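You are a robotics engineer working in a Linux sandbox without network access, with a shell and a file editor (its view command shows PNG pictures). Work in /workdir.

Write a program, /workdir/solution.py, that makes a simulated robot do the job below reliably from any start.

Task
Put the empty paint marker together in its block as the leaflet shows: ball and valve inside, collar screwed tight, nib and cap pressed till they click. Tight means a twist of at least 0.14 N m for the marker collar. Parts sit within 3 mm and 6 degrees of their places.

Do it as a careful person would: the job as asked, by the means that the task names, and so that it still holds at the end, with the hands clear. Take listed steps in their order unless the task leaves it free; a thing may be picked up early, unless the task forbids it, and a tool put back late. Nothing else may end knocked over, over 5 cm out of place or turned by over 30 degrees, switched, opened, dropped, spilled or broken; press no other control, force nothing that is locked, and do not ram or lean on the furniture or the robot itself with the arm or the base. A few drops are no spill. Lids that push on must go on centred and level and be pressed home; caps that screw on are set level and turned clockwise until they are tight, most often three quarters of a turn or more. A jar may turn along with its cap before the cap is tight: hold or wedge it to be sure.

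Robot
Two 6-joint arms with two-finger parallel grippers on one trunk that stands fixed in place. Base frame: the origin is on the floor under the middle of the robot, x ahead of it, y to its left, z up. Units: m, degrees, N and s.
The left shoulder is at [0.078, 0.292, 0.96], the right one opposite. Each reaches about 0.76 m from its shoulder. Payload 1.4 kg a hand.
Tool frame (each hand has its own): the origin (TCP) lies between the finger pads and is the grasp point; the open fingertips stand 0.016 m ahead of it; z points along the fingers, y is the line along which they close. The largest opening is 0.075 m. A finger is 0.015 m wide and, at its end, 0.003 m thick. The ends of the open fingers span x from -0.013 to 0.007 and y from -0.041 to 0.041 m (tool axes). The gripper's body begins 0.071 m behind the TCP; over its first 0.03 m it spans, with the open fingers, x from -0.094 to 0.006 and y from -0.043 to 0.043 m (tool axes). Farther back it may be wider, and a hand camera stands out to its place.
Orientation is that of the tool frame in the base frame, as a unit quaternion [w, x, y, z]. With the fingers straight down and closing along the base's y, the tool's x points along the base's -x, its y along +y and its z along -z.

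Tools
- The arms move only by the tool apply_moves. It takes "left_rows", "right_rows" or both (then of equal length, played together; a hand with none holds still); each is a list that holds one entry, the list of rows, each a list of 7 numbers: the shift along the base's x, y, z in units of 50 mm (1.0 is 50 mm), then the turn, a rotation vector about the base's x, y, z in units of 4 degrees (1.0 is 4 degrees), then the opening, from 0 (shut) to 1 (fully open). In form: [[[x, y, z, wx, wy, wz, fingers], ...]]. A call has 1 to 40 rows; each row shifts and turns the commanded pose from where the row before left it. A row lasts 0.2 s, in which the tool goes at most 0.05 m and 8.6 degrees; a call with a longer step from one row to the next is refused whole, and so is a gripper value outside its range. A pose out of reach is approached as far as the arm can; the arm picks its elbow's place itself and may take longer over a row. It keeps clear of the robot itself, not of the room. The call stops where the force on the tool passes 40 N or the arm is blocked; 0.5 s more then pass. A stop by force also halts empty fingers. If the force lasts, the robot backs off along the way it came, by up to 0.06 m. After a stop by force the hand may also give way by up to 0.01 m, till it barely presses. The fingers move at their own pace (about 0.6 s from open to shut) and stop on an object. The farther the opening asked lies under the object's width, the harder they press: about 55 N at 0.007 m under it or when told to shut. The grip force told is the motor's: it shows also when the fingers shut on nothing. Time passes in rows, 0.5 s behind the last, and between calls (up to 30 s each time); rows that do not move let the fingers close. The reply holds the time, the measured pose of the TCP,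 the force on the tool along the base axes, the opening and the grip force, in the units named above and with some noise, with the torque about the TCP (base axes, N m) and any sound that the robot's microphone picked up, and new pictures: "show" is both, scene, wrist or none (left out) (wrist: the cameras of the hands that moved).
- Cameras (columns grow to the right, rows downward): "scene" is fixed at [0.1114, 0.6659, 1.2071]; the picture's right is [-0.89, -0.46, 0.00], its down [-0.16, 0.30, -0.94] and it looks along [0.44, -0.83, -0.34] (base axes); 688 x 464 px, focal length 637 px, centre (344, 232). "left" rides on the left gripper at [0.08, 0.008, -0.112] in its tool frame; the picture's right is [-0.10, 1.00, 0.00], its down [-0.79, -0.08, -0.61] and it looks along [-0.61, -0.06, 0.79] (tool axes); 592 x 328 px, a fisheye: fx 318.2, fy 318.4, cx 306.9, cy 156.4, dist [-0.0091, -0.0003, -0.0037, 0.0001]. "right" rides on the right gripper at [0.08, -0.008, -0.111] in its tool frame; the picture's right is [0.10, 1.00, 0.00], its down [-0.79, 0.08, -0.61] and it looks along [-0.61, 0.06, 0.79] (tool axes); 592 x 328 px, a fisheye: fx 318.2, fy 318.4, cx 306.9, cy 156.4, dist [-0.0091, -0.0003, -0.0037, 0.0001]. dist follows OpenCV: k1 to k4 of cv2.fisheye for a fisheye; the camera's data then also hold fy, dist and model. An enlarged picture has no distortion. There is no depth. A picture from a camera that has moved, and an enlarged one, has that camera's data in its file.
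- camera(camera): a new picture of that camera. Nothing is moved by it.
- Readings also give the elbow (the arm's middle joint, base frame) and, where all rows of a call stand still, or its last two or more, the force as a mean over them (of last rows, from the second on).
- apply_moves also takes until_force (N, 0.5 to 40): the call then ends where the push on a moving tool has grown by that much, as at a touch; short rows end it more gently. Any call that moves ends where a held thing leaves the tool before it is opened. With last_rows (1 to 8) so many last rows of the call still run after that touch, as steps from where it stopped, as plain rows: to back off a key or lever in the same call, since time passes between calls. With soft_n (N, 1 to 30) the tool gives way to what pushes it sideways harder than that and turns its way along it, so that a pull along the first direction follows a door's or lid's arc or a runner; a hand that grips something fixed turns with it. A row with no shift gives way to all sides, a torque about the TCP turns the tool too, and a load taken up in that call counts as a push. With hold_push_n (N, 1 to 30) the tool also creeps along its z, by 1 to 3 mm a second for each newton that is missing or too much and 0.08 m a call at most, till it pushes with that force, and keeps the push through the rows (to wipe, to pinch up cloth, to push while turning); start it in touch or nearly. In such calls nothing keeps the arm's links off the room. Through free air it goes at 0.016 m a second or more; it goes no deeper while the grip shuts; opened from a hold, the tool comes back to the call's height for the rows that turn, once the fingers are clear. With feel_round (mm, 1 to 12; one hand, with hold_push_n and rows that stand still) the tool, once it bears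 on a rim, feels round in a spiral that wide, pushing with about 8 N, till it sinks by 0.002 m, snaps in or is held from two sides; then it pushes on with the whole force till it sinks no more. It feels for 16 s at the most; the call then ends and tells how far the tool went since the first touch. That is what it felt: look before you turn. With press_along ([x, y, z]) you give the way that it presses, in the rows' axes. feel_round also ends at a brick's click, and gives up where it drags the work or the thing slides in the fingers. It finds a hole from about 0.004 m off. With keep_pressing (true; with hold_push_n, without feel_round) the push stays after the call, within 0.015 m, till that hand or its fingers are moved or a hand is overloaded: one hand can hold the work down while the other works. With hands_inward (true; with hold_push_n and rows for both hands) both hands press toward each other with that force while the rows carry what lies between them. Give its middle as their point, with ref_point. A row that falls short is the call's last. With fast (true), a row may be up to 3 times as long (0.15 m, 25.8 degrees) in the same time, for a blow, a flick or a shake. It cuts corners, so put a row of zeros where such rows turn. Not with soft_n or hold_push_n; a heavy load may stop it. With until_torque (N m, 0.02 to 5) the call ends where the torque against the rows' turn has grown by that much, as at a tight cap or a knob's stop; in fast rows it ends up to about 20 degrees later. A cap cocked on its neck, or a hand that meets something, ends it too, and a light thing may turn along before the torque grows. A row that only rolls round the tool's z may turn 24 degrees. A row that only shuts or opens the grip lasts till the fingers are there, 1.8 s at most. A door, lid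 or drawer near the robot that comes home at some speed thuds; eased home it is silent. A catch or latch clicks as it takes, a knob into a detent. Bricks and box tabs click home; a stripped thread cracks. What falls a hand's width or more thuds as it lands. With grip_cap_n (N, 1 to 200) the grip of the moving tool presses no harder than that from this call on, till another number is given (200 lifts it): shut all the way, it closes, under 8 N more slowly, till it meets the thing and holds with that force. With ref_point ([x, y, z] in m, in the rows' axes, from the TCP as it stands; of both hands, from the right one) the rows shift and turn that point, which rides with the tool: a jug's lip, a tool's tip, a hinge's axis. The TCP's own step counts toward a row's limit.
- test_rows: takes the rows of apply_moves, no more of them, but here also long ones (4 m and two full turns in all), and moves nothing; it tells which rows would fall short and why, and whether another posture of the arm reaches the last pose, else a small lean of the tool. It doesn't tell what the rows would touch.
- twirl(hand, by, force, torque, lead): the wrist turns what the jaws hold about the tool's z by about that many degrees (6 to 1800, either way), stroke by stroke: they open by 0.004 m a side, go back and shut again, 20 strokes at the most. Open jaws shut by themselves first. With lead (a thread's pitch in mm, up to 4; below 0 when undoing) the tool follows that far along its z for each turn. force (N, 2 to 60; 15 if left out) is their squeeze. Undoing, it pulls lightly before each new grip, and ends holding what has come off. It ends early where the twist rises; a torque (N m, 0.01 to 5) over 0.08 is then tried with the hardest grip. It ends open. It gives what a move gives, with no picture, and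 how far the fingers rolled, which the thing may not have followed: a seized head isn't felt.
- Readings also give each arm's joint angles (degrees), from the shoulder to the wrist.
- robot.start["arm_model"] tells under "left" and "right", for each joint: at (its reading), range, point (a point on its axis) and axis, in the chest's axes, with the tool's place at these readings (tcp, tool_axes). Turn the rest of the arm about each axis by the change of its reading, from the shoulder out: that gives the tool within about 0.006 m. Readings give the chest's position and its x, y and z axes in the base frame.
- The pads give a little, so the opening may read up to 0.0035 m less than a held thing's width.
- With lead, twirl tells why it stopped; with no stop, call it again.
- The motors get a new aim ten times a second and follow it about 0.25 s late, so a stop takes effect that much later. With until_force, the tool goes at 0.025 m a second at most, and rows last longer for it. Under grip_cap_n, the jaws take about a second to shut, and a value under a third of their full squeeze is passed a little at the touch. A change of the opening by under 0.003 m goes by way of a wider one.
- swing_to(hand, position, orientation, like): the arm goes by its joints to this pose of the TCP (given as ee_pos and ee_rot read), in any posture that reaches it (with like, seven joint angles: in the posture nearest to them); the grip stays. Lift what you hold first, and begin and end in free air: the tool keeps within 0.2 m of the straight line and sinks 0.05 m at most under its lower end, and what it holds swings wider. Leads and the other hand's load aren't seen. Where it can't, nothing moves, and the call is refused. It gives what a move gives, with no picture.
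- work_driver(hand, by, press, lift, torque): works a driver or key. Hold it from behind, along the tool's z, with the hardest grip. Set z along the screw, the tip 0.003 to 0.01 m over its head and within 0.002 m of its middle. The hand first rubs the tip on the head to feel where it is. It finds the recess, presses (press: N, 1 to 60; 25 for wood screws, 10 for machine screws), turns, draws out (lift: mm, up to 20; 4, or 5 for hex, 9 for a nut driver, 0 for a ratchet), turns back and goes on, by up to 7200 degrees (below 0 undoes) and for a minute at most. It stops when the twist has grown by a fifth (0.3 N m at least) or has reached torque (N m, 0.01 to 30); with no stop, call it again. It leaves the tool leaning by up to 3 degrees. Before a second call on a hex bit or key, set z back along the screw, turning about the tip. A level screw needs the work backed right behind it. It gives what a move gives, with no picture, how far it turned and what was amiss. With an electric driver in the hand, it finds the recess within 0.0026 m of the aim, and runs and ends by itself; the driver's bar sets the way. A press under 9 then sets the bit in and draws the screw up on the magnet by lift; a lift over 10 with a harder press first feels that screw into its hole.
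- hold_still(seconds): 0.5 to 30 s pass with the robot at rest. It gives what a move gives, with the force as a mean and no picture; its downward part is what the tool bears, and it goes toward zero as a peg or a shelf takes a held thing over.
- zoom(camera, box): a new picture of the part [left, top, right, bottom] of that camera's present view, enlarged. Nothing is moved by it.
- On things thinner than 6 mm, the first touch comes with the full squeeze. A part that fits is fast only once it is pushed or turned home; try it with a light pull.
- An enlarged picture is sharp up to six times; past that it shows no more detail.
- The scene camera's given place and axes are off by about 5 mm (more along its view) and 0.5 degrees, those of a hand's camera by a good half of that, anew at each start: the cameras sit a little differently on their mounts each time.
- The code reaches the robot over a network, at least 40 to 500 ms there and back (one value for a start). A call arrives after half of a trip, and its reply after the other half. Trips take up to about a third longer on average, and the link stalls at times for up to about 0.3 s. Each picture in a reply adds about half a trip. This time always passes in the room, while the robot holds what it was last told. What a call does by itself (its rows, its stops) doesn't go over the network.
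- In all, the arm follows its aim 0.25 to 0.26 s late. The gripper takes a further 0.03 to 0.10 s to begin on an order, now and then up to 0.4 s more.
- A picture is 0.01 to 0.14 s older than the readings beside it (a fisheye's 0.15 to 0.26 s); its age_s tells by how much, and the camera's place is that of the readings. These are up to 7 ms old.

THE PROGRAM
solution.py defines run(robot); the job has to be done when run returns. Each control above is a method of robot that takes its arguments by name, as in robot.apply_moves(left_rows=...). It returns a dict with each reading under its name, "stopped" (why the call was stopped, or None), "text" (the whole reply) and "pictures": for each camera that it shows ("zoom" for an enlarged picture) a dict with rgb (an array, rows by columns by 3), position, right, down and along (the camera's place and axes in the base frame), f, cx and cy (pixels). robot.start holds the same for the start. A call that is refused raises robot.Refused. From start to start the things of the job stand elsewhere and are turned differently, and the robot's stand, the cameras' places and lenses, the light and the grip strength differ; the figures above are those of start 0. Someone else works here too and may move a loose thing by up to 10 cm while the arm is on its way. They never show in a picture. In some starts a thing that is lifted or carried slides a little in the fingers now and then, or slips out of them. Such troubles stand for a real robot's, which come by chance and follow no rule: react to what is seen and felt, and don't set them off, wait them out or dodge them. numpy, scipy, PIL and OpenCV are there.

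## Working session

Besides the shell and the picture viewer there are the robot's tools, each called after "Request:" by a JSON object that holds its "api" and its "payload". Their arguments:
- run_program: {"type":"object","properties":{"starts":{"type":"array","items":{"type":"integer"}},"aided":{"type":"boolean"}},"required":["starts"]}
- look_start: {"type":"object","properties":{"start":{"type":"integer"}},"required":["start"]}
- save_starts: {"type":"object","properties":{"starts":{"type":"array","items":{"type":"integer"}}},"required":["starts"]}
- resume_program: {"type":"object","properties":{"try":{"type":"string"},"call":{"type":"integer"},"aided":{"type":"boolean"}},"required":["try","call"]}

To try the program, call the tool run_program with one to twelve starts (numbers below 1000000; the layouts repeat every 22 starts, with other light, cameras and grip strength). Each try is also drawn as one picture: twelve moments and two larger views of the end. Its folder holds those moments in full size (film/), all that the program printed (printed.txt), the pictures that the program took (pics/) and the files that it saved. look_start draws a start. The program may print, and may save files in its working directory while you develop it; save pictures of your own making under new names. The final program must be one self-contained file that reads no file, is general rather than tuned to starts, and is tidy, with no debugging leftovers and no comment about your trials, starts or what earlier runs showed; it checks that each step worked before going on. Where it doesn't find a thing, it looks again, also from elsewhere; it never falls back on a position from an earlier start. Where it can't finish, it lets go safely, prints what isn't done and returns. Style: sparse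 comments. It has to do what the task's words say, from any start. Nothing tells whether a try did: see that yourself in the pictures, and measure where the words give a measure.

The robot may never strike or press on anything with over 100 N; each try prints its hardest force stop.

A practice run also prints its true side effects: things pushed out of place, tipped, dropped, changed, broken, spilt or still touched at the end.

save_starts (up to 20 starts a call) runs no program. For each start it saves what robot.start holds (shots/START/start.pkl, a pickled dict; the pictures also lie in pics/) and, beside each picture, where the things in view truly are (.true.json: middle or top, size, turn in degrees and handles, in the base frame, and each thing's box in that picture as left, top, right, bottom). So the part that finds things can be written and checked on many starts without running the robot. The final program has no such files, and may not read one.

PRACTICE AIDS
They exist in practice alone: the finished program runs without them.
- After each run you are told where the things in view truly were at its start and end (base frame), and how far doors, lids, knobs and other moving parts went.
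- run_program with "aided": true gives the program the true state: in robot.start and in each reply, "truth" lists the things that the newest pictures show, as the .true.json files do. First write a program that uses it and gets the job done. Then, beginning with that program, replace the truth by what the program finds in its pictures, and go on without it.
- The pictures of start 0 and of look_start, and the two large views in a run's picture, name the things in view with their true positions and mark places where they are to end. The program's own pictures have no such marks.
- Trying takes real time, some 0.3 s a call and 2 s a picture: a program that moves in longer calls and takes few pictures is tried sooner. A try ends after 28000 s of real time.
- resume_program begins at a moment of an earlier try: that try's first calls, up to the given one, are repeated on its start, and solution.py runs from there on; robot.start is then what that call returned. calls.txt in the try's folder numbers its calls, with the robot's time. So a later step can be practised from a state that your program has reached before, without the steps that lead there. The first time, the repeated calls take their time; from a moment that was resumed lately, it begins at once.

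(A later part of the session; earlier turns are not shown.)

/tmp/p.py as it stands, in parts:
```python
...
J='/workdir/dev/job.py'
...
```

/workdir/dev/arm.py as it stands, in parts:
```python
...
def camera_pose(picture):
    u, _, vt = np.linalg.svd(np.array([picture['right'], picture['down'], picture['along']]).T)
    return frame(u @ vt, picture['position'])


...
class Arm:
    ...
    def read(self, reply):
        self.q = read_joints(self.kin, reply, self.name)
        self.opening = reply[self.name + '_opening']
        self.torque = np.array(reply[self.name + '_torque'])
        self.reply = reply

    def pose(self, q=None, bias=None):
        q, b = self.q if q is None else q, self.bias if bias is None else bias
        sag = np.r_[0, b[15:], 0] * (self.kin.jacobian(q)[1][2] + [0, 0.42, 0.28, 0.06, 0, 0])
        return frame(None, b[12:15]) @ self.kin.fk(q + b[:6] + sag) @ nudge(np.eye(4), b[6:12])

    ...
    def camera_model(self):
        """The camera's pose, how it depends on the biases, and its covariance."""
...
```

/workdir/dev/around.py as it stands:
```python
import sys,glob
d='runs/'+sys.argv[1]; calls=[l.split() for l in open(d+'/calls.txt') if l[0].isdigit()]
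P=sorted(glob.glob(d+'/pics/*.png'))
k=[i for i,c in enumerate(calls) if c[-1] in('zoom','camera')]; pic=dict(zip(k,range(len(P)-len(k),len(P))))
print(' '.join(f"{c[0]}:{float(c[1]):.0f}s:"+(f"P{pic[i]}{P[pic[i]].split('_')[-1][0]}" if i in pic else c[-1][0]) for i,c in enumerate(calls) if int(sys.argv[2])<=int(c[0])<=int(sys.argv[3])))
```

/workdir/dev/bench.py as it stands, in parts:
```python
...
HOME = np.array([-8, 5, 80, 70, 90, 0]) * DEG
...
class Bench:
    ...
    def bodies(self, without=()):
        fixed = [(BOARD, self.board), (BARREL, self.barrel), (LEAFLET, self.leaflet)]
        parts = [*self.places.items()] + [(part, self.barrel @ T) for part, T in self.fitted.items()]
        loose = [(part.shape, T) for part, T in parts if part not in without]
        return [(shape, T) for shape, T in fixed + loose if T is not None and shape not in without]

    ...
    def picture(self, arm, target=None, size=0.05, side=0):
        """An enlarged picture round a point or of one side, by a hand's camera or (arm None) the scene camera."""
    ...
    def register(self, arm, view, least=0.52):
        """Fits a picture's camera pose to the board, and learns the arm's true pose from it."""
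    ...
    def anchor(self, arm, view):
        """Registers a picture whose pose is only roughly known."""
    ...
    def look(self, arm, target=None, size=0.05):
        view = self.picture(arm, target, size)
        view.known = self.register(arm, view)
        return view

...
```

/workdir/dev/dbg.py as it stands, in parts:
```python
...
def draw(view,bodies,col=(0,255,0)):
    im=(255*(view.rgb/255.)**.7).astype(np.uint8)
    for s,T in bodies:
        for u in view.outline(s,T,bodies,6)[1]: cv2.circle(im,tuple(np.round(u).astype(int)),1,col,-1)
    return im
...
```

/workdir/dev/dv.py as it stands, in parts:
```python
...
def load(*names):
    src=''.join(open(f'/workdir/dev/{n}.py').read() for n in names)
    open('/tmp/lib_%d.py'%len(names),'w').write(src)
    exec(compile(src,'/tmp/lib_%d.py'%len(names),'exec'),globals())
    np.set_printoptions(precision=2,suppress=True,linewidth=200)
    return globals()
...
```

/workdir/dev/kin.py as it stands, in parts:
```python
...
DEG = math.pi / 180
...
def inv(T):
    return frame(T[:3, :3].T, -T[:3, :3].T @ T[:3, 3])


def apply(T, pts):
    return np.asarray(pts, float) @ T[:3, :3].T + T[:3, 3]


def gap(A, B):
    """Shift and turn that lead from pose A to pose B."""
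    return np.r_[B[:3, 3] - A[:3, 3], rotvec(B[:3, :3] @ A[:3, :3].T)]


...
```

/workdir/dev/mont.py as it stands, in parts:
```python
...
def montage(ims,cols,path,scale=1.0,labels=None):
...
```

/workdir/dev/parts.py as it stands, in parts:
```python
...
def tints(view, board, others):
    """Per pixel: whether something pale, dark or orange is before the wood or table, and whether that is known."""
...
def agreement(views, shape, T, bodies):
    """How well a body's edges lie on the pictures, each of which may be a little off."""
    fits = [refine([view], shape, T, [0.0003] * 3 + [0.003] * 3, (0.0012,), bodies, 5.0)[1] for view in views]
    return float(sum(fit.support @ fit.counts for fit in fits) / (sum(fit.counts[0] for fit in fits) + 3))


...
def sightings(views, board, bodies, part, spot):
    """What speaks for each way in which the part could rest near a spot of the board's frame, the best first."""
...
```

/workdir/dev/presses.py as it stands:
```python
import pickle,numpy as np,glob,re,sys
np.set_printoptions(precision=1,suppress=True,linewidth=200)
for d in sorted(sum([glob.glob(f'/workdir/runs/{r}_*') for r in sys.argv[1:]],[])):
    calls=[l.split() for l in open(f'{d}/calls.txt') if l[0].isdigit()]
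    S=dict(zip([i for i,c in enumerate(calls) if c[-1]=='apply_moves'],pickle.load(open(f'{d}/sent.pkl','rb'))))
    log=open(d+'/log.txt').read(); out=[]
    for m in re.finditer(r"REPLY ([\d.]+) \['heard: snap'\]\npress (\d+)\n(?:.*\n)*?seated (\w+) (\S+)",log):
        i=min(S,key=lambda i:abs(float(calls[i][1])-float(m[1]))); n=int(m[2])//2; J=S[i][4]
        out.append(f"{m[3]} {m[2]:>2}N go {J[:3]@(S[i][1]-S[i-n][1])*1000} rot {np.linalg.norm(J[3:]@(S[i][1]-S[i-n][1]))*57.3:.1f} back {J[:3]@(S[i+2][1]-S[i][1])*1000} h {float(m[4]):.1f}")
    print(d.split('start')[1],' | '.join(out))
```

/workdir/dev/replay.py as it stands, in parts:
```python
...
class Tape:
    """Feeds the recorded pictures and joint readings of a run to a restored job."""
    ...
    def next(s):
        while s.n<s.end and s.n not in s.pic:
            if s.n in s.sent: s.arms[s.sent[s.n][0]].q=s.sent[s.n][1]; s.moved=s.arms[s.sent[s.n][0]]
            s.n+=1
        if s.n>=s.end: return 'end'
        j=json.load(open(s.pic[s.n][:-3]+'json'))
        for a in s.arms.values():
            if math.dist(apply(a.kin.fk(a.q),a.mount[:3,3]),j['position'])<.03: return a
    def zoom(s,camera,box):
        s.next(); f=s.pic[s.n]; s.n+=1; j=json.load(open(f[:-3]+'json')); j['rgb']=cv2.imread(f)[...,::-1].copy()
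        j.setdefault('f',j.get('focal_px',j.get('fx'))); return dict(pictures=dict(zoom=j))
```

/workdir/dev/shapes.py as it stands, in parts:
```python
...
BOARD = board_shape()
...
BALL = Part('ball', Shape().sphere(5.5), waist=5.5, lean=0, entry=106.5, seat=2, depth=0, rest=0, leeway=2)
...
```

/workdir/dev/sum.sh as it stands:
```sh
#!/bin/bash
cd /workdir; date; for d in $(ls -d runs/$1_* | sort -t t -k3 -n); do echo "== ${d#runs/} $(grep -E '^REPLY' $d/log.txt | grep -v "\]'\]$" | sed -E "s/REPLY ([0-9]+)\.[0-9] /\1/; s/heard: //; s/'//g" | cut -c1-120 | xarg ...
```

Request:
{"api": "run_program", "payload": {"starts": [220,221,222,223,224,225,226,227,228,229,230,236]}}

```text
start 220: the program ran to its end; ended at 912 s after 540 calls; force stops 0; side effects: none; picture: runs/054_start220/film.png
truly, at the start (base frame, m): mixing ball middle [0.538, 0.167, 0.763], turned -108.0 degrees; marker valve middle [0.582, 0.169, 0.775], turned 52.0 degrees; marker collar middle [0.481, 0.163, 0.762], turned 114.0 degrees; felt nib middle [0.498, 0.032, 0.775], turned -74.0 degrees; jumbo marker cap middle [0.53, -0.098, 0.782], turned -72.0 degrees; empty marker barrel middle [0.56, 0.04, 0.81], turned -90.0 degrees; marker filling board middle [0.56, 0.04, 0.767], turned -90.0 degrees
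truly, at the end (base frame, m): marker valve middle [0.561, 0.04, 0.857], turned 40.0 degrees; marker collar middle [0.56, 0.04, 0.871], turned 102.0 degrees; jumbo marker cap middle [0.56, 0.04, 0.893], turned -61.0 degrees; empty marker barrel middle [0.56, 0.04, 0.81], turned -88.0 degrees

start 221: the program ran to its end; ended at 957 s after 529 calls; force stops 0; side effects: none; picture: runs/054_start221/film.png
truly, at the start (base frame, m): mixing ball middle [0.541, -0.152, 0.763], turned -167.0 degrees; marker valve middle [0.554, -0.002, 0.775], turned -96.0 degrees; marker collar middle [0.489, -0.114, 0.78], turned 100.0 degrees; felt nib middle [0.529, 0.082, 0.775], turned -86.0 degrees; jumbo marker cap middle [0.453, 0.168, 0.782], turned 101.0 degrees; empty marker barrel middle [0.51, 0.04, 0.81], turned -90.0 degrees; marker filling board middle [0.51, 0.04, 0.767], turned -90.0 degrees
truly, at the end (base frame, m): marker valve middle [0.511, 0.04, 0.857], turned -155.0 degrees; marker collar middle [0.51, 0.04, 0.871], turned 98.0 degrees; felt nib middle [0.51, 0.04, 0.895], turned -81.0 degrees; jumbo marker cap middle [0.51, 0.04, 0.893], turned 81.0 degrees; empty marker barrel middle [0.51, 0.04, 0.81], turned -94.0 degrees

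start 222: the program ran to its end; ended at 983 s after 592 calls; force stops 0; side effects: none; picture: runs/054_start222/film.png
truly, at the start (base frame, m): mixing ball middle [0.52, -0.199, 0.763], turned -63.0 degrees; marker valve middle [0.546, 0.131, 0.775], turned -43.0 degrees; marker collar middle [0.674, -0.161, 0.753], turned -87.0 degrees; felt nib middle [0.475, 0.096, 0.757], turned -178.0 degrees; jumbo marker cap middle [0.503, 0.179, 0.782], turned -72.0 degrees
truly, at the end (base frame, m): mixing ball middle [0.562, -0.009, 0.766], turned -88.0 degrees; marker valve middle [0.559, -0.011, 0.857], turned -93.0 degrees; marker collar middle [0.559, -0.01, 0.871], turned -95.0 degrees; felt nib middle [0.559, -0.01, 0.895], turned -95.0 degrees; jumbo marker cap middle [0.559, -0.01, 0.893], turned -91.0 degrees

start 223: the program ran to its end; ended at 1011 s after 582 calls; force stops 0; side effects: none; picture: runs/054_start223/film.png
truly, at the start (base frame, m): marker valve middle [0.413, 0.103, 0.775], turned -155.0 degrees; marker collar middle [0.52, -0.049, 0.78], turned -79.0 degrees; felt nib middle [0.427, -0.023, 0.747], turned -179.0 degrees; jumbo marker cap middle [0.472, 0.115, 0.782], turned -59.0 degrees
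truly, at the end (base frame, m): mixing ball middle [0.435, 0.073, 0.766], turned 155.0 degrees; marker valve middle [0.438, 0.071, 0.857], turned -107.0 degrees; marker collar middle [0.438, 0.071, 0.871], turned -68.0 degrees; felt nib middle [0.438, 0.071, 0.895], turned -68.0 degrees; jumbo marker cap middle [0.438, 0.071, 0.893], turned -37.0 degrees; paint marker leaflet middle [0.605, 0.197, 0.873], turned -42.0 degrees; empty marker barrel middle [0.438, 0.071, 0.81], turned -47.0 degrees; marker filling board middle [0.438, 0.071, 0.767], turned -45.0 degrees

start 224: the program ran to its end; ended at 1114 s after 614 calls; force stops 0; side effects: none; picture: runs/054_start224/film.png
truly, at the start (base frame, m): mixing ball middle [0.602, 0.24, 0.763], turned 14.0 degrees; marker valve middle [0.503, 0.086, 0.775], turned -130.0 degrees; marker collar middle [0.454, 0.163, 0.753], turned 98.0 degrees; felt nib middle [0.456, -0.006, 0.757], turned 130.0 degrees; jumbo marker cap middle [0.528, 0.223, 0.782], turned 150.0 degrees; empty marker barrel middle [0.56, 0.09, 0.81], turned -90.0 degrees; marker filling board middle [0.56, 0.09, 0.767], turned -90.0 degrees
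truly, at the end (base frame, m): marker valve middle [0.558, 0.087, 0.857], turned -131.0 degrees; marker collar middle [0.558, 0.087, 0.871], turned -30.0 degrees; felt nib middle [0.558, 0.087, 0.895], turned 150.0 degrees; jumbo marker cap middle [0.558, 0.087, 0.893], turned 150.0 degrees; empty marker barrel middle [0.558, 0.087, 0.81], turned -92.0 degrees; paint marker leaflet middle [0.753, 0.228, 0.873], turned -88.0 degrees; marker filling board middle [0.559, 0.087, 0.767], turned -90.0 degrees

start 225: the program ran to its end; ended at 1030 s after 648 calls; force stops 0; side effects: none; picture: runs/054_start225/film.png
truly, at the start (base frame, m): mixing ball middle [0.366, -0.187, 0.763], turned -40.0 degrees; marker valve middle [0.34, -0.057, 0.757], turned -34.0 degrees; marker collar middle [0.496, -0.177, 0.753], turned 29.0 degrees; felt nib middle [0.407, 0.024, 0.745], turned -135.0 degrees; jumbo marker cap middle [0.623, -0.032, 0.753], turned -138.0 degrees; empty marker barrel middle [0.424, -0.085, 0.81], turned -135.0 degrees; marker filling board middle [0.424, -0.085, 0.767], turned -135.0 degrees; paint marker leaflet middle [0.664, -0.201, 0.873], turned -130.0 degrees
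truly, at the end (base frame, m): mixing ball middle [0.419, -0.088, 0.766], turned -16.0 degrees; marker valve middle [0.423, -0.084, 0.857], turned -18.0 degrees; marker collar middle [0.423, -0.084, 0.871], turned 104.0 degrees; felt nib middle [0.423, -0.084, 0.895], turned 104.0 degrees; jumbo marker cap middle [0.423, -0.084, 0.893], turned 14.0 degrees; empty marker barrel middle [0.423, -0.084, 0.81], turned -137.0 degrees; paint marker leaflet middle [0.664, -0.201, 0.873], turned -130.0 degrees; marker filling board middle [0.423, -0.084, 0.767], turned -135.0 degrees

start 226: the program ran to its end; ended at 787 s after 524 calls; force stops 0; side effects: none; picture: runs/054_start226/film.png
truly, at the start (base frame, m): mixing ball middle [0.445, 0.005, 0.763], turned 29.0 degrees; marker valve middle [0.456, -0.054, 0.757], turned -157.0 degrees; marker collar middle [0.544, -0.069, 0.78], turned 20.0 degrees; felt nib middle [0.37, 0.016, 0.757], turned -53.0 degrees; jumbo marker cap middle [0.363, 0.067, 0.782], turned 52.0 degrees; empty marker barrel middle [0.438, 0.071, 0.81], turned -45.0 degrees; marker filling board middle [0.438, 0.071, 0.767], turned -45.0 degrees; paint marker leaflet middle [0.523, 0.307, 0.873], turned -34.0 degrees
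truly, at the end (base frame, m): marker valve middle [0.439, 0.071, 0.857], turned -159.0 degrees; marker collar middle [0.438, 0.071, 0.871], turned 28.0 degrees; felt nib middle [0.438, 0.071, 0.895], turned 28.0 degrees; jumbo marker cap middle [0.438, 0.071, 0.893], turned 68.0 degrees; paint marker leaflet middle [0.523, 0.307, 0.873], turned -34.0 degrees; empty marker barrel middle [0.438, 0.071, 0.81], turned -48.0 degrees; marker filling board middle [0.438, 0.071, 0.767], turned -45.0 degrees

start 227: the program ran to its end; ended at 1078 s after 724 calls; force stops 0; side effects: none; picture: runs/054_start227/film.png
truly, at the start (base frame, m): marker valve middle [0.53, 0.067, 0.775], turned 54.0 degrees; marker collar middle [0.515, -0.253, 0.78], turned -168.0 degrees; felt nib middle [0.471, -0.091, 0.757], turned -169.0 degrees; jumbo marker cap middle [0.514, -0.189, 0.782], turned 21.0 degrees
truly, at the end (base frame, m): marker valve middle [0.562, -0.062, 0.857], turned 37.0 degrees; marker collar middle [0.562, -0.063, 0.871], turned -137.0 degrees; felt nib middle [0.562, -0.063, 0.895], turned -138.0 degrees; jumbo marker cap middle [0.562, -0.063, 0.893], turned 35.0 degrees; empty marker barrel middle [0.562, -0.063, 0.81], turned -93.0 degrees

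start 228: the program ran to its end; ended at 985 s after 624 calls; force stops 0; side effects: none; picture: runs/054_start228/film.png
truly, at the start (base frame, m): marker valve middle [0.465, 0.044, 0.775], turned -134.0 degrees; marker collar middle [0.663, -0.057, 0.753], turned -117.0 degrees; felt nib middle [0.392, 0.093, 0.775], turned -17.0 degrees; jumbo marker cap middle [0.511, -0.075, 0.782], turned 5.0 degrees; empty marker barrel middle [0.438, 0.071, 0.81], turned -45.0 degrees; marker filling board middle [0.438, 0.071, 0.767], turned -45.0 degrees; paint marker leaflet middle [0.595, 0.27, 0.873], turned -56.0 degrees
truly, at the end (base frame, m): marker valve middle [0.44, 0.073, 0.857], turned 153.0 degrees; marker collar middle [0.44, 0.073, 0.871], turned -177.0 degrees; felt nib middle [0.44, 0.073, 0.895], turned 3.0 degrees; jumbo marker cap middle [0.44, 0.073, 0.893], turned 20.0 degrees; paint marker leaflet middle [0.595, 0.27, 0.873], turned -56.0 degrees; empty marker barrel middle [0.44, 0.073, 0.81], turned -46.0 degrees; marker filling board middle [0.44, 0.073, 0.767], turned -46.0 degrees

start 229: the program ran to its end; ended at 1334 s after 803 calls; force stops 0; side effects: none; picture: runs/054_start229/film.png
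truly, at the start (base frame, m): mixing ball middle [0.575, -0.012, 0.763], turned -111.0 degrees; marker valve middle [0.485, -0.148, 0.748], turned -161.0 degrees; marker collar middle [0.426, 0.084, 0.753], turned -126.0 degrees; felt nib middle [0.355, -0.02, 0.757], turned 90.0 degrees; jumbo marker cap middle [0.231, -0.113, 0.754], turned 40.0 degrees; empty marker barrel middle [0.424, -0.085, 0.81], turned -135.0 degrees; marker filling board middle [0.424, -0.085, 0.767], turned -135.0 degrees; paint marker leaflet middle [0.572, -0.354, 0.873], turned -132.0 degrees
truly, at the end (base frame, m): marker valve middle [0.425, -0.086, 0.857], turned -1.0 degrees; marker collar middle [0.424, -0.085, 0.871], turned 31.0 degrees; felt nib middle [0.424, -0.085, 0.895], turned 31.0 degrees; jumbo marker cap middle [0.424, -0.085, 0.893], turned -15.0 degrees; paint marker leaflet middle [0.572, -0.354, 0.873], turned -132.0 degrees; empty marker barrel middle [0.424, -0.085, 0.81], turned -136.0 degrees; marker filling board middle [0.425, -0.085, 0.767], turned -135.0 degrees
the ball did not go in
found no way to pick up the valve
found no way to pick up the valve
found no way to pick up the valve

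start 230: the program ran to its end; ended at 841 s after 505 calls; force stops 0; side effects: none; picture: runs/054_start230/film.png
truly, at the start (base frame, m): marker valve middle [0.494, 0.076, 0.775], turned 129.0 degrees; marker collar middle [0.534, -0.056, 0.78], turned 4.0 degrees; felt nib middle [0.336, -0.062, 0.757], turned -104.0 degrees; jumbo marker cap middle [0.435, -0.018, 0.782], turned 160.0 degrees; empty marker barrel middle [0.424, -0.085, 0.81], turned -135.0 degrees; marker filling board middle [0.424, -0.085, 0.767], turned -135.0 degrees; paint marker leaflet middle [0.561, -0.322, 0.873], turned -124.0 degrees
truly, at the end (base frame, m): marker valve middle [0.423, -0.085, 0.857], turned 112.0 degrees; marker collar middle [0.424, -0.085, 0.871], turned 1.0 degrees; felt nib middle [0.424, -0.085, 0.895], turned -180.0 degrees; jumbo marker cap middle [0.424, -0.085, 0.893], turned -167.0 degrees; paint marker leaflet middle [0.561, -0.322, 0.873], turned -124.0 degrees; empty marker barrel middle [0.424, -0.085, 0.81], turned -137.0 degrees; marker filling board middle [0.424, -0.085, 0.767], turned -135.0 degrees

start 236: the program ran to its end; ended at 1084 s after 530 calls; force stops 0; side effects: none; picture: runs/054_start236/film.png
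truly, at the start (base frame, m): marker valve middle [0.475, 0.222, 0.748], turned -167.0 degrees; marker collar middle [0.456, -0.051, 0.78], turned -29.0 degrees; felt nib middle [0.482, 0.044, 0.775], turned -90.0 degrees; jumbo marker cap middle [0.506, -0.236, 0.754], turned -11.0 degrees
truly, at the end (base frame, m): marker valve middle [0.508, -0.008, 0.857], turned 102.0 degrees; marker collar middle [0.508, -0.008, 0.871], turned -32.0 degrees; felt nib middle [0.508, -0.008, 0.895], turned -32.0 degrees; jumbo marker cap middle [0.508, -0.008, 0.893], turned 134.0 degrees; empty marker barrel middle [0.508, -0.008, 0.81], turned -92.0 degrees
```

```bash
cd /workdir && dev/sum.sh 054; python dev/presses.py 054
```

```text
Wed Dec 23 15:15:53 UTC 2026
== 054_start220 166[thud] 784[snap] 900[snap] DONE True
== 054_start221 189[thud] 822[snap] 944[snap] DONE True
== 054_start222 172[thud] 835[snap] 971[snap] DONE True
== 054_start223 165[thud] 891[snap] 1001[snap] DONE True
== 054_start224 202[thud] 952[snap] 1101[snap] DONE True
== 054_start225 151[thud] 818[snap] 1021[snap] DONE True
== 054_start226 175[thud] 667[snap] 778[snap] DONE True
== 054_start227 170[thud] 939[snap] 1067[snap] DONE True
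== 054_start228 178[thud] 850[snap] 975[snap] DONE True
== 054_start229 474[thud] 1141[snap] 1324[snap] DONE True
  1 TROUBLE the ball did not go in [attempt, g, install, put_in]
  3 TROUBLE found no way to pick up the valve [attempt, g, install, put_in, fetch]
== 054_start230 166[thud] 709[snap] 831[snap] DONE True
== 054_start236 210[thud] 896[snap] 1070[snap] DONE True
220 nib  6N go [-1.9 -0.2 -2.9] rot 0.6 back [-0.1  1.3  1.1] h -0.1 | cap 10N go [-1.2 -0.3 -3.8] rot 0.4 back [ 1.1 -0.5  2.5] h 0.4
221 nib  4N go [-1.1  0.1 -1.7] rot 0.4 back [0.2 0.2 0.5] h -0.0 | cap 12N go [-0.9  0.8 -3.8] rot 0.5 back [ 0.6 -1.   2.4] h 0.1
222 nib  6N go [-0.9 -0.7 -3.2] rot 0.6 back [1.2 0.1 2.2] h -0.0 | cap 14N go [-2.3 -1.5 -5.8] rot 1.0 back [1.9 1.5 5.4] h 1.2
223 nib  6N go [-0.8 -0.2 -1.8] rot 0.3 back [ 0.3 -0.5  0.7] h -0.2 | cap 14N go [-0.8  0.8 -2.8] rot 0.4 back [ 0.9 -0.8  1.5] h -0.6
224 nib  4N go [-0.9  1.2 -1.8] rot 0.4 back [ 0.8 -0.4  0.8] h 0.0 | cap 14N go [-3.3  1.6 -4. ] rot 1.0 back [ 2.8 -1.6  2.4] h 0.0
225 nib  8N go [-0.  -0.4 -2.1] rot 0.3 back [0.4 0.3 0.9] h -0.2 | cap 14N go [-0.1 -0.6 -2.9] rot 0.3 back [0.3 0.2 1.7] h 0.0
226 nib  6N go [-0.4 -0.3 -2.3] rot 0.1 back [0.2 0.1 0.9] h -0.1 | cap 16N go [-0.6  0.2 -4.7] rot 0.4 back [ 0.7 -0.3  3.2] h 0.0
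227 nib  4N go [-1.2 -1.2 -1.8] rot 0.4 back [0.7 0.5 0.8] h 0.9 | cap 14N go [-2.3 -1.8 -4.5] rot 0.8 back [2.5 1.1 2.9] h 0.1
228 nib  4N go [ 0.4  1.4 -1.4] rot 0.2 back [ 0.2 -0.5  0.1] h -0.2 | cap 14N go [-0.5  0.4 -2.4] rot 0.4 back [ 0.3 -1.3  1.1] h -0.2
229 nib  8N go [-0.5 -0.7 -2.8] rot 0.3 back [0.8 0.1 1.5] h -0.1 | cap 16N go [-0.4  0.  -4.4] rot 0.3 back [ 0.8 -0.1  2.7] h 0.1
230 nib  8N go [-0.2 -0.4 -2.4] rot 0.2 back [0.5 0.1 1.3] h -0.1 | cap 14N go [-0.7  0.2 -3.5] rot 0.3 back [ 0.7 -0.   2.2] h 0.0
236 nib  4N go [-0.4 -0.4 -2. ] rot 0.2 back [0.4 0.4 0.9] h -0.2 | cap 10N go [-0.5 -0.1 -3.5] rot 0.4 back [ 0.4 -0.5  1.2] h 0.1
```

```bash
cd /workdir && sed -n '/^detected/,/#### collar/p' runs/054_start229/log.txt | grep -v "^reg\|^review\|^track\|^barrel\|^watch" | sed 's/np.float64//g; s/array//g; s/  */ /g' | cut -c1-290 | head -90
```

```text
detected [('cap', (1.84), ([ 233.54, -104.27, 753.51]), 0), ('nib', (1.7), ([357.69, -10.81, 756.53]), 1), ('collar', (1.31), ([428.32, 93.35, 752.01]), 0), ('ball', (1.3), ([577.66, -2.82, 762.78]), 1), ('valve', (1.23), ([ 487.57, -138.35, 748.18]), 0)]
inspect ball 2 [([0.86, 0.45, 1. ])]
detected [('cap', (1.88), ([ 233.12, -104.18, 753.51]), 0), ('nib', (1.57), ([357.76, -10.93, 756.4 ]), 1), ('collar', (1.41), ([428.43, 93.41, 752.04]), 0), ('valve', (1.4), ([ 487.04, -138.38, 748.19]), 0), ('ball', (1.04), ([577.77, -2.02, 762.74]), 1)]
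inspect ball 2 [([0.87, 0.5 , 1. ])]
detected [('cap', (1.86), ([ 233.22, -104.24, 753.44]), 0), ('nib', (1.67), ([357.52, -11. , 756.25]), 1), ('valve', (1.38), ([ 487.3 , -137.87, 748.27]), 0), ('collar', (1.36), ([428.39, 93.31, 752.07]), 0), ('ball', (1.03), ([ 497.12, -147.4 , 744.91]), 1)]
inspect ball 2 [([1.04, 0.58, 1. ])]
cost 3.1054473148355326
pick ball right [ 0.09 0. -1. 0.02] (0.010759623608072961, 0.026759623608072963, ([ 0. , -0. , 0.06]))
gripped ball 0.013
fit 1 ball [ 0.26 0.51 -1.16 -0. 0. 0. ] [0.53] [47.]
fit 2 ball [ 0.12 -0.08 3.41 0. 0. 0. ] [0.56] [48.]
aimed [-2.51 -1.76 6.15]
fit 3 ball [-0.57 0.15 -2.64 -0. -0. -0. ] [0.54] [47.]
aimed [ 3.7 0.58 -0.31]
fit 4 ball [ 0.66 -0.11 0.97 0. 0. 0. ] [0.53] [47.]
aimed [-2.1 -1.28 2.26]
peek 0.28521655712634153
TROUBLE the ball did not go in ['attempt', 'g', 'install', 'put_in']
CHECKPOINT 0ins2 197
peek 0.2827046602474604
detected [('cap', (1.85), ([ 233.29, -104.53, 753.56]), 0), ('nib', (1.69), ([357.65, -10.89, 756.44]), 1), ('collar', (1.32), ([428.35, 93.37, 752.02]), 0), ('valve', (1.28), ([ 267.01, -298.99, 748.22]), 0), ('ball', (0.72), ([576.97, -2.51, 762.74]), 1)]
inspect ball 2 [([1.55, 0.76, 1. ])]
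cost 2.6770566132199054
pick ball right [-0.57 -0. -0.82 0.02] (0.010864571746495008, 0.02686457174649501, ([-0.01, -0.01, 0.06]))
fit 5 recheck [-0.09 0.1 -0.05 0. 0. 0. ] 0.6894642380964192 0
fit 6 recheck [ 0.09 0.13 -0.04 0. 0. 0. ] 0.7871148427285326 0
gripped ball 0.0094
fit 7 ball [ 0.01 -0.05 0.38 0. 0. -0. ] [0.8] [24.]
fit 8 ball [ 0.27 -0.05 0.21 0. 0. -0. ] [0.8] [23.]
aimed [-0.27 0.13 3.63]
REPLY 474.7 ['heard: thud']
peek 0.845271738775432
#### valve cpu 98
CHECKPOINT 1ins1 275
inspect valve 3 [([1.51, 0.77, 0.14])]
cost inf
TROUBLE found no way to pick up the valve ['attempt', 'g', 'install', 'put_in', 'fetch']
CHECKPOINT 1ins2 292
inspect valve 3 [([1.54, 0.76, 0.15])]
cost inf
TROUBLE found no way to pick up the valve ['attempt', 'g', 'install', 'put_in', 'fetch']
CHECKPOINT 1ins3 308
inspect valve 3 [([1.54, 0.77, 0.15])]
cost inf
TROUBLE found no way to pick up the valve ['attempt', 'g', 'install', 'put_in', 'fetch']
CHECKPOINT 1ins4 324
inspect valve 3 [([1.55, 0.77, 0.15]), ([1.03, 0.24, 0.18])]
cost inf
pick valve left [-0.23 -0.97 -0.01 0.02] (0.03547834741495733, 0.05147834741495733, ([0. , 0. , 0.06]))
fit 9 recheck [-0.75 -0.43 0.74 0.17 -0.26 0.3 ] 0.7216333981513681 0
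fit 10 recheck [-0.36 2.89 -1.1 -0.05 0.07 -0.2 ] 0.7390193581689007 0
gripped valve 0.0342
inspect valve 3 [([1.54, 0.74, 0.13])]
cost 1.8086080419466217
pick valve left [-0.82 -0. -0.57 0.03] (0.019199998185405066, 0.03519999818540506, ([-0.01, -0.01, 0.06]))
fit 11 recheck [-0.31 -0.04 0.14 -0.07 0.05 -0.31] 0.7272983649551565 0
fit 12 recheck [ 0.23 0.14 0.17 -0.47 0.34 0.13] 0.7695861126206469 0
gripped valve 0.0173
unplaced 0.6989535290905929 [129.] [ 1.46 1.95 -1.11]
fit 13 valve [-2.79 -0.92 0.12 -0.18 0.74 0. ] [0.78 0.59 0.6 ] [135. 50. 32.]
unplaced 0.7420657812621027 [143.] [ 1.17 0.96 -1.1 ]
fit 14 valve [ 0.34 0.92 0.03 -0.03 0.15 -0. ] [0.75 0.49 0.63] [132. 78. 32.]
aimed [-0.51 0.06 3.03]
swing 0 [-0.33 -2.28 -6.63]
dip [-0.33 -2.28 -6.63]
lower [ 0.23 -0.48 -10.63]
lower [ -0.09 -0.42 -13.36]
unplaced 0.6381416533831439 [114.] [ 0.43 0.4 -0.68]
fit 15 valve [-0.39 0.09 0.03 0.11 0.01 -0. ] [0.52 0.79] [120. 84.]
seated valve 0.02574906066828142 [ 1.26 0.21 1.46 -0.33]
#### collar cpu 133
```

View /workdir/runs/054_start229/film.png

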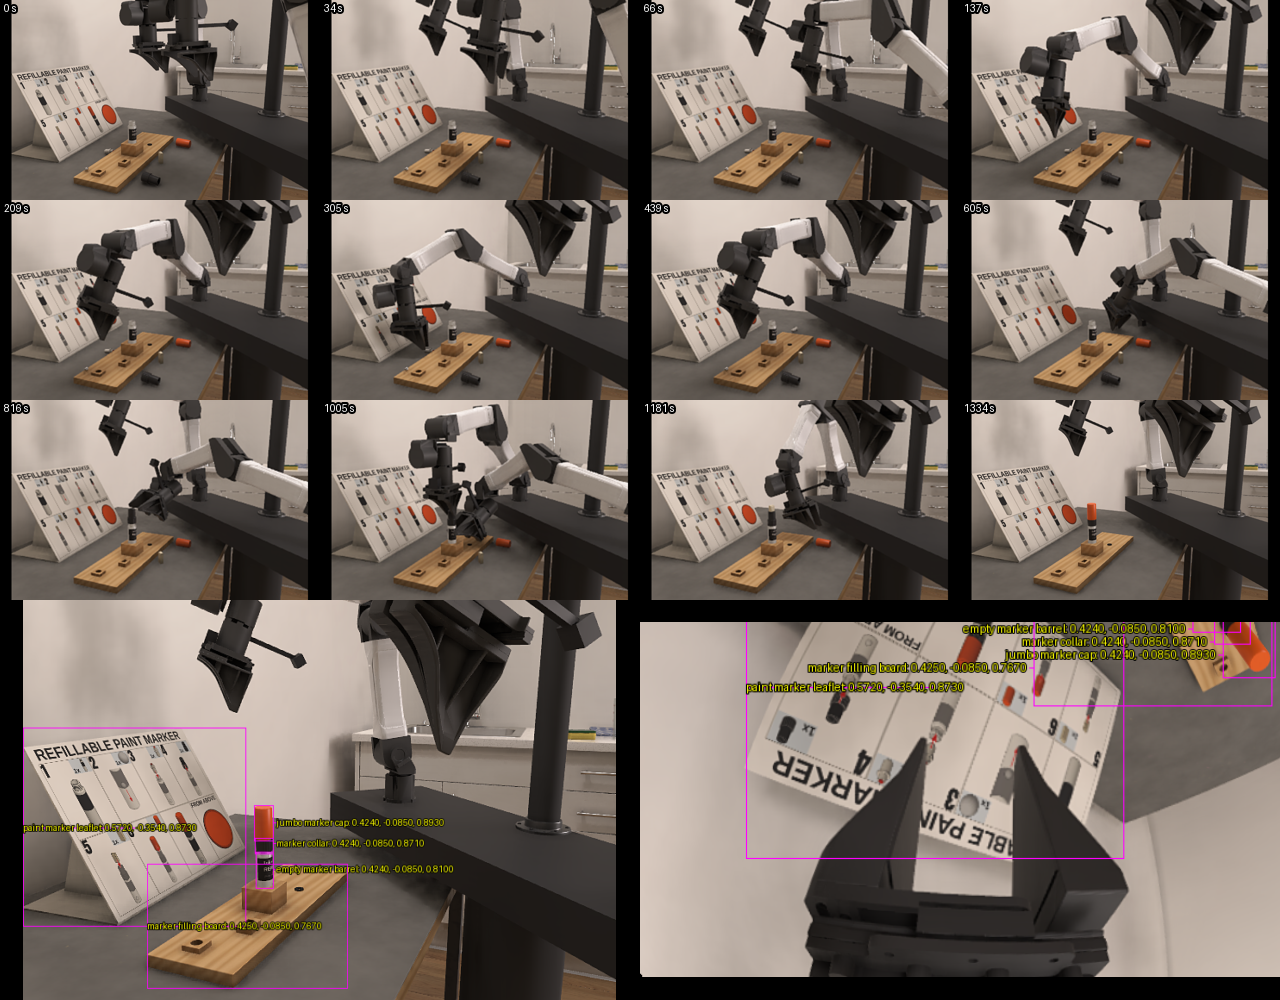

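```bash
cd /workdir && python dev/around.py 054_start229 64 160 | tr ' ' '\n' | sed -E 's/^[0-9]+:[0-9]+s://' | xargs; sed -n '1,/^pick ball/p' runs/054_start229/log.txt | grep -v ^detected | cut -c1-100
```

```text
P41z a P42z P43z P44z P45z P46z a P47z P48z a P49z P50z a a P51z P52z P53z a P54z P55z P56z a P57z P58z P59z a P60z P61z P62z a a P63z P64z P65z a P66z P67z P68z a P69z P70z P71z a P72z P73z P74z a P75z P76z P77z a P78z P79z a P80z P81z a a P82z P83z P84z a P85z P86z P87z a P88z P89z P90z a P91z P92z P93z a a P94z P95z P96z a P97z P98z P99z a P100z P101z P102z a P103z P104z P105z a P106z P107z P108z a P109z
#### ball cpu 0
CHECKPOINT 0ins1 0
board [426.94 -75.81 757.37] -134.9661372321099
reg None [0.93] [219.] [ 4.29 10.11  1.7  -0.77  1.44  4.57]
leaflet None 0.8150500362555767
reg left [0.93] [161.] [ 0.46 -0.12 -1.58  6.99 -0.18 -2.35]
barrel 0.8127240518468923
track [-0.02 -0.05 -0.   -0.    0.    0.56] (0.89334435580685, 0.7162728980161288)
reg right [0.36] [327.] [ 0.57  1.06 -1.6   0.51  4.19  4.05]
reg right [0.89] [268.] [-0.7  -0.87 -1.89 -2.73  4.56  1.2 ]
inspect ball 2 [array([0.86, 0.45, 1.  ])]
barrel 0.7959307189732173
reg right [0.89] [195.] [ 0.45  0.84  1.63  4.35 -5.9   0.45]
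reg right [0.37] [335.] [ 0.41  0.87 -1.64  1.35  3.38  4.05]
reg right [0.89] [267.] [-0.39 -0.94 -2.06 -4.59  6.06 -0.92]
inspect ball 2 [array([0.87, 0.5 , 1.  ])]
barrel 0.7770980224705146
inspect ball 2 [array([1.04, 0.58, 1.  ])]
cost 3.1054473148355326
pick ball right [ 0.09  0.   -1.    0.02] (0.010759623608072961, 0.026759623608072963, array([ 0.  ,
```

```bash
cd /workdir && rm -f dev/m1.png; cat > dev/t30.py <<'E'
exec(open('/workdir/dev/t5.py').read()); exec(open('/workdir/dev/replay.py').read())
G=Bench.register.__globals__
def tr(kind,*a):
    if kind=='registered': print('   reg',a[0] and a[0].name,a[2].support,a[2].counts,a[2].x*1000)
G['trace']=tr
t=Tape('054_start229','0ins2'); J=t.job; b=J.bench; t.n=71; t.end=300; views=[]; wide=[]; part=BALL
mid=np.array([577.66, -2.82, 762.78])/1000; b.places.pop(BALL,None)
for k in range(2):
    e=t.next(); e.opening=0.; e.mate.q=HOME
    print('q',e.q/DEG,t.pic[t.n])
    wide.append(b.picture(e))
    C=e.pose()@e.mount
    if not b.register(e,wide[-1],.6):
        print('anchor',b.anchor(e,wide[-1]),gap(C,e.pose()@e.mount)*1000)
        Jm=e.camera_model()[1][:,:6]; print('as joints',np.linalg.solve(Jm,gap(C,e.pose()@e.mount))/DEG)
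    views.append(b.look(e,mid,.048)); views[-1].tints=tints(views[-1],b.board,b.bodies([BOARD,*b.places]))
f=sightings(views,b.board,b.bodies([part]),part,apply(inv(b.board),mid))
print([(s.score,s.support) for s in f],[agreement([v],part.shape,f[0].pose,b.bodies()) for v in views])
ims=[draw(v,[(part.shape,f[0].pose),(BOARD,b.board)]) for v in (wide[0],views[0],wide[1],views[1])]
montage([cv2.resize(np.ascontiguousarray(i[::-1,::-1]),(592,592),interpolation=cv2.INTER_AREA) for i in ims],2,'/workdir/dev/m1.png',1,['']*8)
E
python dev/t30.py
```

```text
Traceback (most recent call last):
  File "/workdir/dev/t30.py", line 9, in <module>
    e=t.next(); e.opening=0.; e.mate.q=HOME
                ^^^^^^^^^
AttributeError: 'NoneType' object has no attribute 'opening' and no __dict__ for setting new attributes
```

View /workdir/dev/m1.png

```text
The path /workdir/dev/m1.png does not exist. Please provide a valid path.
```

```bash
cd /workdir && sed -i 's/t.n=71/t.n=70/' dev/t30.py && python dev/t30.py
```

```text
q [ 35.24  56.61  47.58  51.98 103.29  33.36] /workdir/runs/054_start229/pics/089_zoom.png
   reg right [0.89] [191.] [ 0.31 -0.26  1.23  1.74 -2.76 -1.07]
   reg right [0.36] [327.] [ 0.27  0.58 -1.65  0.94  2.67  3.79]
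q [ 26.37  53.89  54.78  48.38  77.12 -30.82] /workdir/runs/054_start229/pics/093_zoom.png
   reg right [0.89] [268.] [-0.78 -0.35 -1.39 -2.93  5.79  0.17]
   reg right [0.71] [289.] [-0.4  -0.08 -0.42 -0.58  0.65  0.34]
[(np.float64(0.8789298054948288), 0.4548030165210205)] [0.16195145262304078, 0.7151686506674987]
```

View /workdir/dev/m1.png

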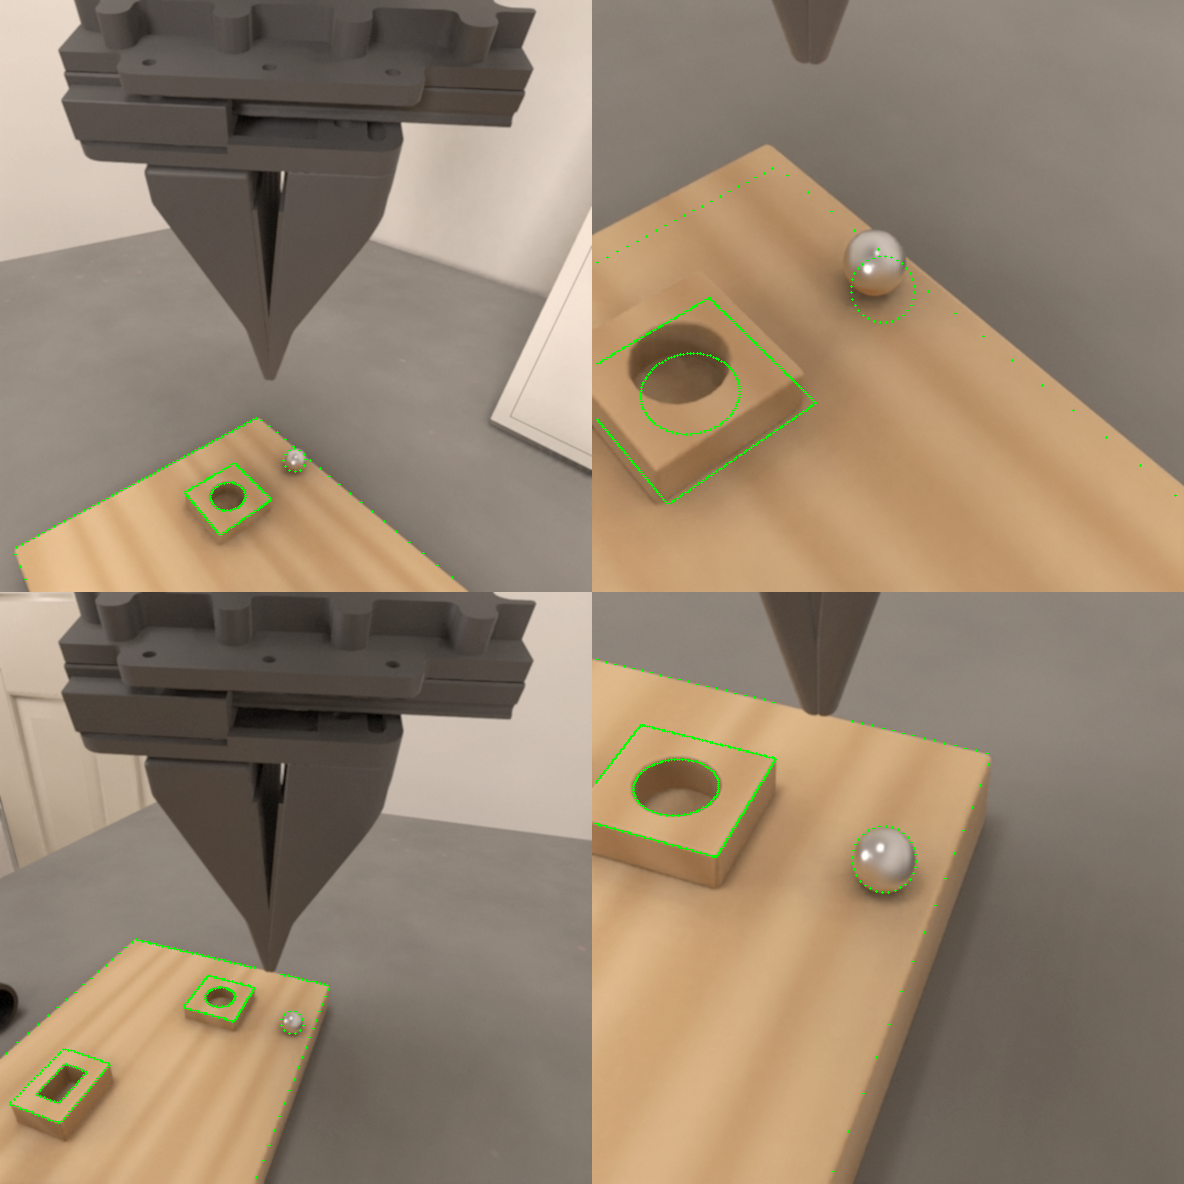

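```bash
cd /workdir && for i in 089 090 093 094; do python -c "
import json;j=json.load(open('runs/054_start229/pics/${i}_zoom.json'));print({k:j[k] for k in j if k not in('right',)})"; done; sed -n 71,76p runs/054_start229/calls.txt; cat > dev/t31.py <<'E'
exec(open('/workdir/dev/t5.py').read()); exec(open('/workdir/dev/replay.py').read())
# image shift between consecutive wide and zoom pictures of one hand camera
import collections
rows=[]
def K(j): return np.array([[j['f'],0,j['cx']-.5],[0,j['f'],j['cy']-.5],[0,0,1]])@camera_pose(j)[:3,:3].T
for d in sorted(glob.glob('/workdir/runs/05[34]_*'))+['/workdir/runs/044_start1005']:
    calls=[l.split() for l in open(d+'/calls.txt') if l[0].isdigit()]
    P=sorted(glob.glob(d+'/pics/*.png'),key=lambda f:int(f.split('/')[-1].split('_')[0]))
    k=[i for i,c in enumerate(calls) if c[-1] in('zoom','camera')]; pic=dict(zip(k,P[len(P)-len(k):]))
    S=dict(zip([i for i,c in enumerate(calls) if c[-1]=='apply_moves'],pickle.load(open(d+'/sent.pkl','rb'))))
    for i in S:
        if i+1 in pic and i+2 in pic:
            a,b=(json.load(open(pic[n][:-3]+'json')) for n in (i+1,i+2))
            if math.dist(a['position'],b['position'])>.02 or a['f']>400 or b['f']<500 or a['position'][1]>.55: continue
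            A=cv2.imread(pic[i+1],0); B=cv2.imread(pic[i+2],0)
            W=cv2.warpPerspective(A,K(b)@np.linalg.inv(K(a)),B.shape[::-1],borderMode=cv2.BORDER_REPLICATE)
            f=lambda X:cv2.resize(np.float32(X[:330]),None,fx=.3,fy=.3,interpolation=cv2.INTER_AREA)
            (dx,dy),r=cv2.phaseCorrelate(f(W),f(B),cv2.createHanningWindow(f(B).shape[::-1],cv2.CV_32F))
            rows.append((math.hypot(dx,dy)/.3/b['f']/DEG,dx/.3/b['f']/DEG,dy/.3/b['f']/DEG,r,math.dist(a['position'],b['position'])*1000,math.acos(-a['along'][2])/DEG,int(d.split('start')[1]),i,*S[i][1]/DEG))
R=np.array(sorted(rows,reverse=True)); np.save('/tmp/drift.npy',R); print(len(R)); print(R[:25]); print(np.percentile(R[:,0],[50,90,99]))
E
python dev/t31.py
```

```text
{'position': [0.4, -0.0029, 0.9293], 'down': [0.4281, 0.0355, 0.9031], 'along': [0.9, 0.0744, -0.4296], 'f': 457.1, 'cx': 320.3, 'cy': 278.5, 'age_s': 0.191}
{'position': [0.4, -0.0031, 0.9293], 'down': [0.4282, 0.0354, 0.903], 'along': [0.9, 0.0742, -0.4297], 'f': 1314.5, 'cx': 368.6, 'cy': 721.6, 'age_s': 0.171}
{'position': [0.4841, -0.1535, 0.9222], 'down': [0.1385, 0.4273, 0.8934], 'along': [0.4105, 0.7962, -0.4445], 'f': 457.1, 'cx': 320.3, 'cy': 278.5, 'age_s': 0.196}
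{'position': [0.4842, -0.1537, 0.9223], 'down': [0.1386, 0.4273, 0.8934], 'along': [0.4108, 0.7961, -0.4445], 'f': 1321.1, 'cx': 359.6, 'cy': 662.7, 'age_s': 0.185}
71 131.8 s apply_moves
72 131.9 s zoom
73 132.0 s zoom
74 136.7 s apply_moves
75 136.8 s zoom
76 137.0 s zoom
0
[]Traceback (most recent call last):
  File "/workdir/dev/t31.py", line 20, in <module>
    R=np.array(sorted(rows,reverse=True)); np.save('/tmp/drift.npy',R); print(len(R)); print(R[:25]); print(np.percentile(R[:,0],[50,90,99]))
                                                                                                                          ~^^^^^
IndexError: too many indices for array: array is 1-dimensional, but 2 were indexed
```

```bash
cd /workdir && sed -i "s/a\['f'\]>400 or b\['f'\]<500/a['f']>520 or b['f']<600/" dev/t31.py && python dev/t31.py
```

```text
1251
[[   3.17   -0.21   -3.16    0.93    7.29   68.62 1005.    781.     26.59   56.61   24.61   67.61   91.57   11.11]
 [   2.31    0.01    2.31    0.77    0.14   66.12  147.    577.     26.71   55.15   33.92   62.49   91.81   10.21]
 [   1.77    1.07   -1.41    0.67    0.41   83.67  228.    124.     29.4    68.33   41.67   67.45   43.77  -91.09]
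 [   1.55    0.47    1.48    0.84    0.24   64.39  229.    114.     35.08   57.51   46.63   52.33  103.4    33.07]
 [   1.49    0.47    1.42    0.75    0.2    64.56  229.     70.     35.24   56.61   47.58   51.98  103.29   33.36]
 [   1.43   -0.51    1.34    0.9     0.57   37.27  145.    324.     27.59   51.72   42.11   85.5    88.29   36.51]
 [   1.26    0.13   -1.25    0.83    0.42   59.45  151.    713.     30.78   51.44   38.87   68.6    94.21   12.73]
 [   1.08    0.7     0.82    0.86    0.1    62.54  151.    279.     23.99   57.71   41.31   64.11   71.11  -50.39]
 [   0.77   -0.08   -0.77    0.66    0.14   78.95  229.    343.     74.     73.03   39.93   26.13   96.1     4.61]
 [   0.74   -0.41   -0.61    0.81    0.37   38.9   222.    415.     27.9    59.54   48.48   73.03   86.98  -28.42]
 [   0.72    0.2     0.69    0.86    0.14   63.55  152.    174.     23.71   58.69   45.1    53.4   102.83   30.79]
 [   0.7     0.17   -0.68    0.9     0.     66.08  148.    433.     30.79   48.92   43.48   62.55   76.2   -23.89]
 [   0.61   -0.03    0.61    0.93    0.24   56.19  146.    588.     27.78   50.86   39.66   70.99   93.91    7.33]
 [   0.59   -0.18   -0.56    0.9     0.3    50.87  144.    162.     48.13   35.89   91.49   42.     97.79   30.71]
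 [   0.57   -0.14   -0.55    0.66    0.17   50.92  226.     87.     39.01   54.1    67.52   45.23   89.21   -7.71]
 [   0.54    0.02    0.54    0.92    0.     67.91 1005.    764.     26.68   53.95   34.12   61.89   92.     11.01]
 [   0.53   -0.05    0.53    0.91    0.54   66.48  147.    444.     27.4    46.1    42.13   62.93   87.82    1.7 ]
 [   0.51    0.48    0.17    0.73    0.1     7.16 1005.    714.    -19.19   74.18   47.91   71.72   56.39   60.4 ]
 [   0.51    0.26    0.44    0.86    0.     41.94  225.    411.     40.3    44.75   70.2    61.56   87.68  -27.41]
 [   0.49    0.03   -0.49    0.97    0.22   62.86  227.     73.     20.43   61.94   45.1    48.97   96.91   17.69]
 [   0.48    0.     -0.48    0.87    1.24   68.44 1005.    693.     26.96   49.89   40.6    59.19   92.98   11.19]
 [   0.47    0.18    0.44    0.73    0.67   53.67  144.     66.     31.49   55.46   53.29   57.55   81.62  -28.81]
 [   0.46    0.25    0.38    0.96    0.     35.12  229.    164.     13.52   59.28   53.58   67.69   86.47   43.62]
 [   0.4    -0.16   -0.37    0.79    0.33   43.68  223.    398.     37.74   49.17   60.88   64.19   91.68   29.89]
 [   0.39   -0.03    0.38    0.94    0.32   58.04  152.    597.     28.32   48.57   43.17   68.98   97.17   20.11]]
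[0.03 0.08 0.6 ]
```

```bash
cd /workdir && cat > solution.py <<'E'
import numpy as np,cv2
def run(robot):
    R=[]
    for i in range(26):
        if i>17: robot.hold_still(seconds=0.5)
        r=robot.zoom(camera='right',box=[132,0,460,328]); p=r['pictures']['zoom']
        R.append((r['clock']-p.get('age_s',0),np.float32(p['rgb'][:200].mean(-1)),p['position'][2]))
    w=cv2.createHanningWindow(R[0][1].shape[::-1],cv2.CV_32F)
    print(' '.join(f"{t-R[0][0]:.1f}:{cv2.phaseCorrelate(im.copy(),R[-1][1].copy(),w)[0][1]/457*57.3:.2f}/{(z-R[-1][2])*1000:.1f}" for t,im,z in R))
E
```

```text
(no output)
```

Request:
{"api": "resume_program", "payload": {"try": "054_start229", "call": 71, "aided": true}}

```text
start 229: the program crashed; ended at 132 s after 1 calls; force stops 0; side effects: none; picture: runs/055_start229/film.png
truly, at the start (base frame, m): mixing ball middle [0.575, -0.012, 0.763], turned -111.0 degrees; marker valve middle [0.485, -0.148, 0.748], turned -161.0 degrees; marker collar middle [0.426, 0.084, 0.753], turned -126.0 degrees; felt nib middle [0.355, -0.02, 0.757], turned 90.0 degrees; jumbo marker cap middle [0.231, -0.113, 0.754], turned 40.0 degrees; empty marker barrel middle [0.424, -0.085, 0.81], turned -135.0 degrees; marker filling board middle [0.424, -0.085, 0.767], turned -135.0 degrees; paint marker leaflet middle [0.572, -0.354, 0.873], turned -132.0 degrees
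truly, at the end (base frame, m): mixing ball middle [0.575, -0.012, 0.763], turned -111.0 degrees; marker valve middle [0.485, -0.148, 0.748], turned -161.0 degrees; marker collar middle [0.426, 0.084, 0.753], turned -126.0 degrees; felt nib middle [0.355, -0.02, 0.757], turned 90.0 degrees; jumbo marker cap middle [0.231, -0.113, 0.754], turned 40.0 degrees; empty marker barrel middle [0.424, -0.085, 0.81], turned -135.0 degrees; marker filling board middle [0.424, -0.085, 0.767], turned -135.0 degrees; paint marker leaflet middle [0.572, -0.354, 0.873], turned -132.0 degrees
Traceback (most recent call last):
  File "solution.py", line 7, in run
    R.append((r['clock']-p.get('age_s',0),np.float32(p['rgb'][:200].mean(-1)),p['position'][2]))
              ~^^^^^^^^^
KeyError: 'clock'
```

```bash
cd /workdir && sed -i "s/r\['clock'\]-p.get('age_s',0)/i/" solution.py
```

```text
(no output)
```

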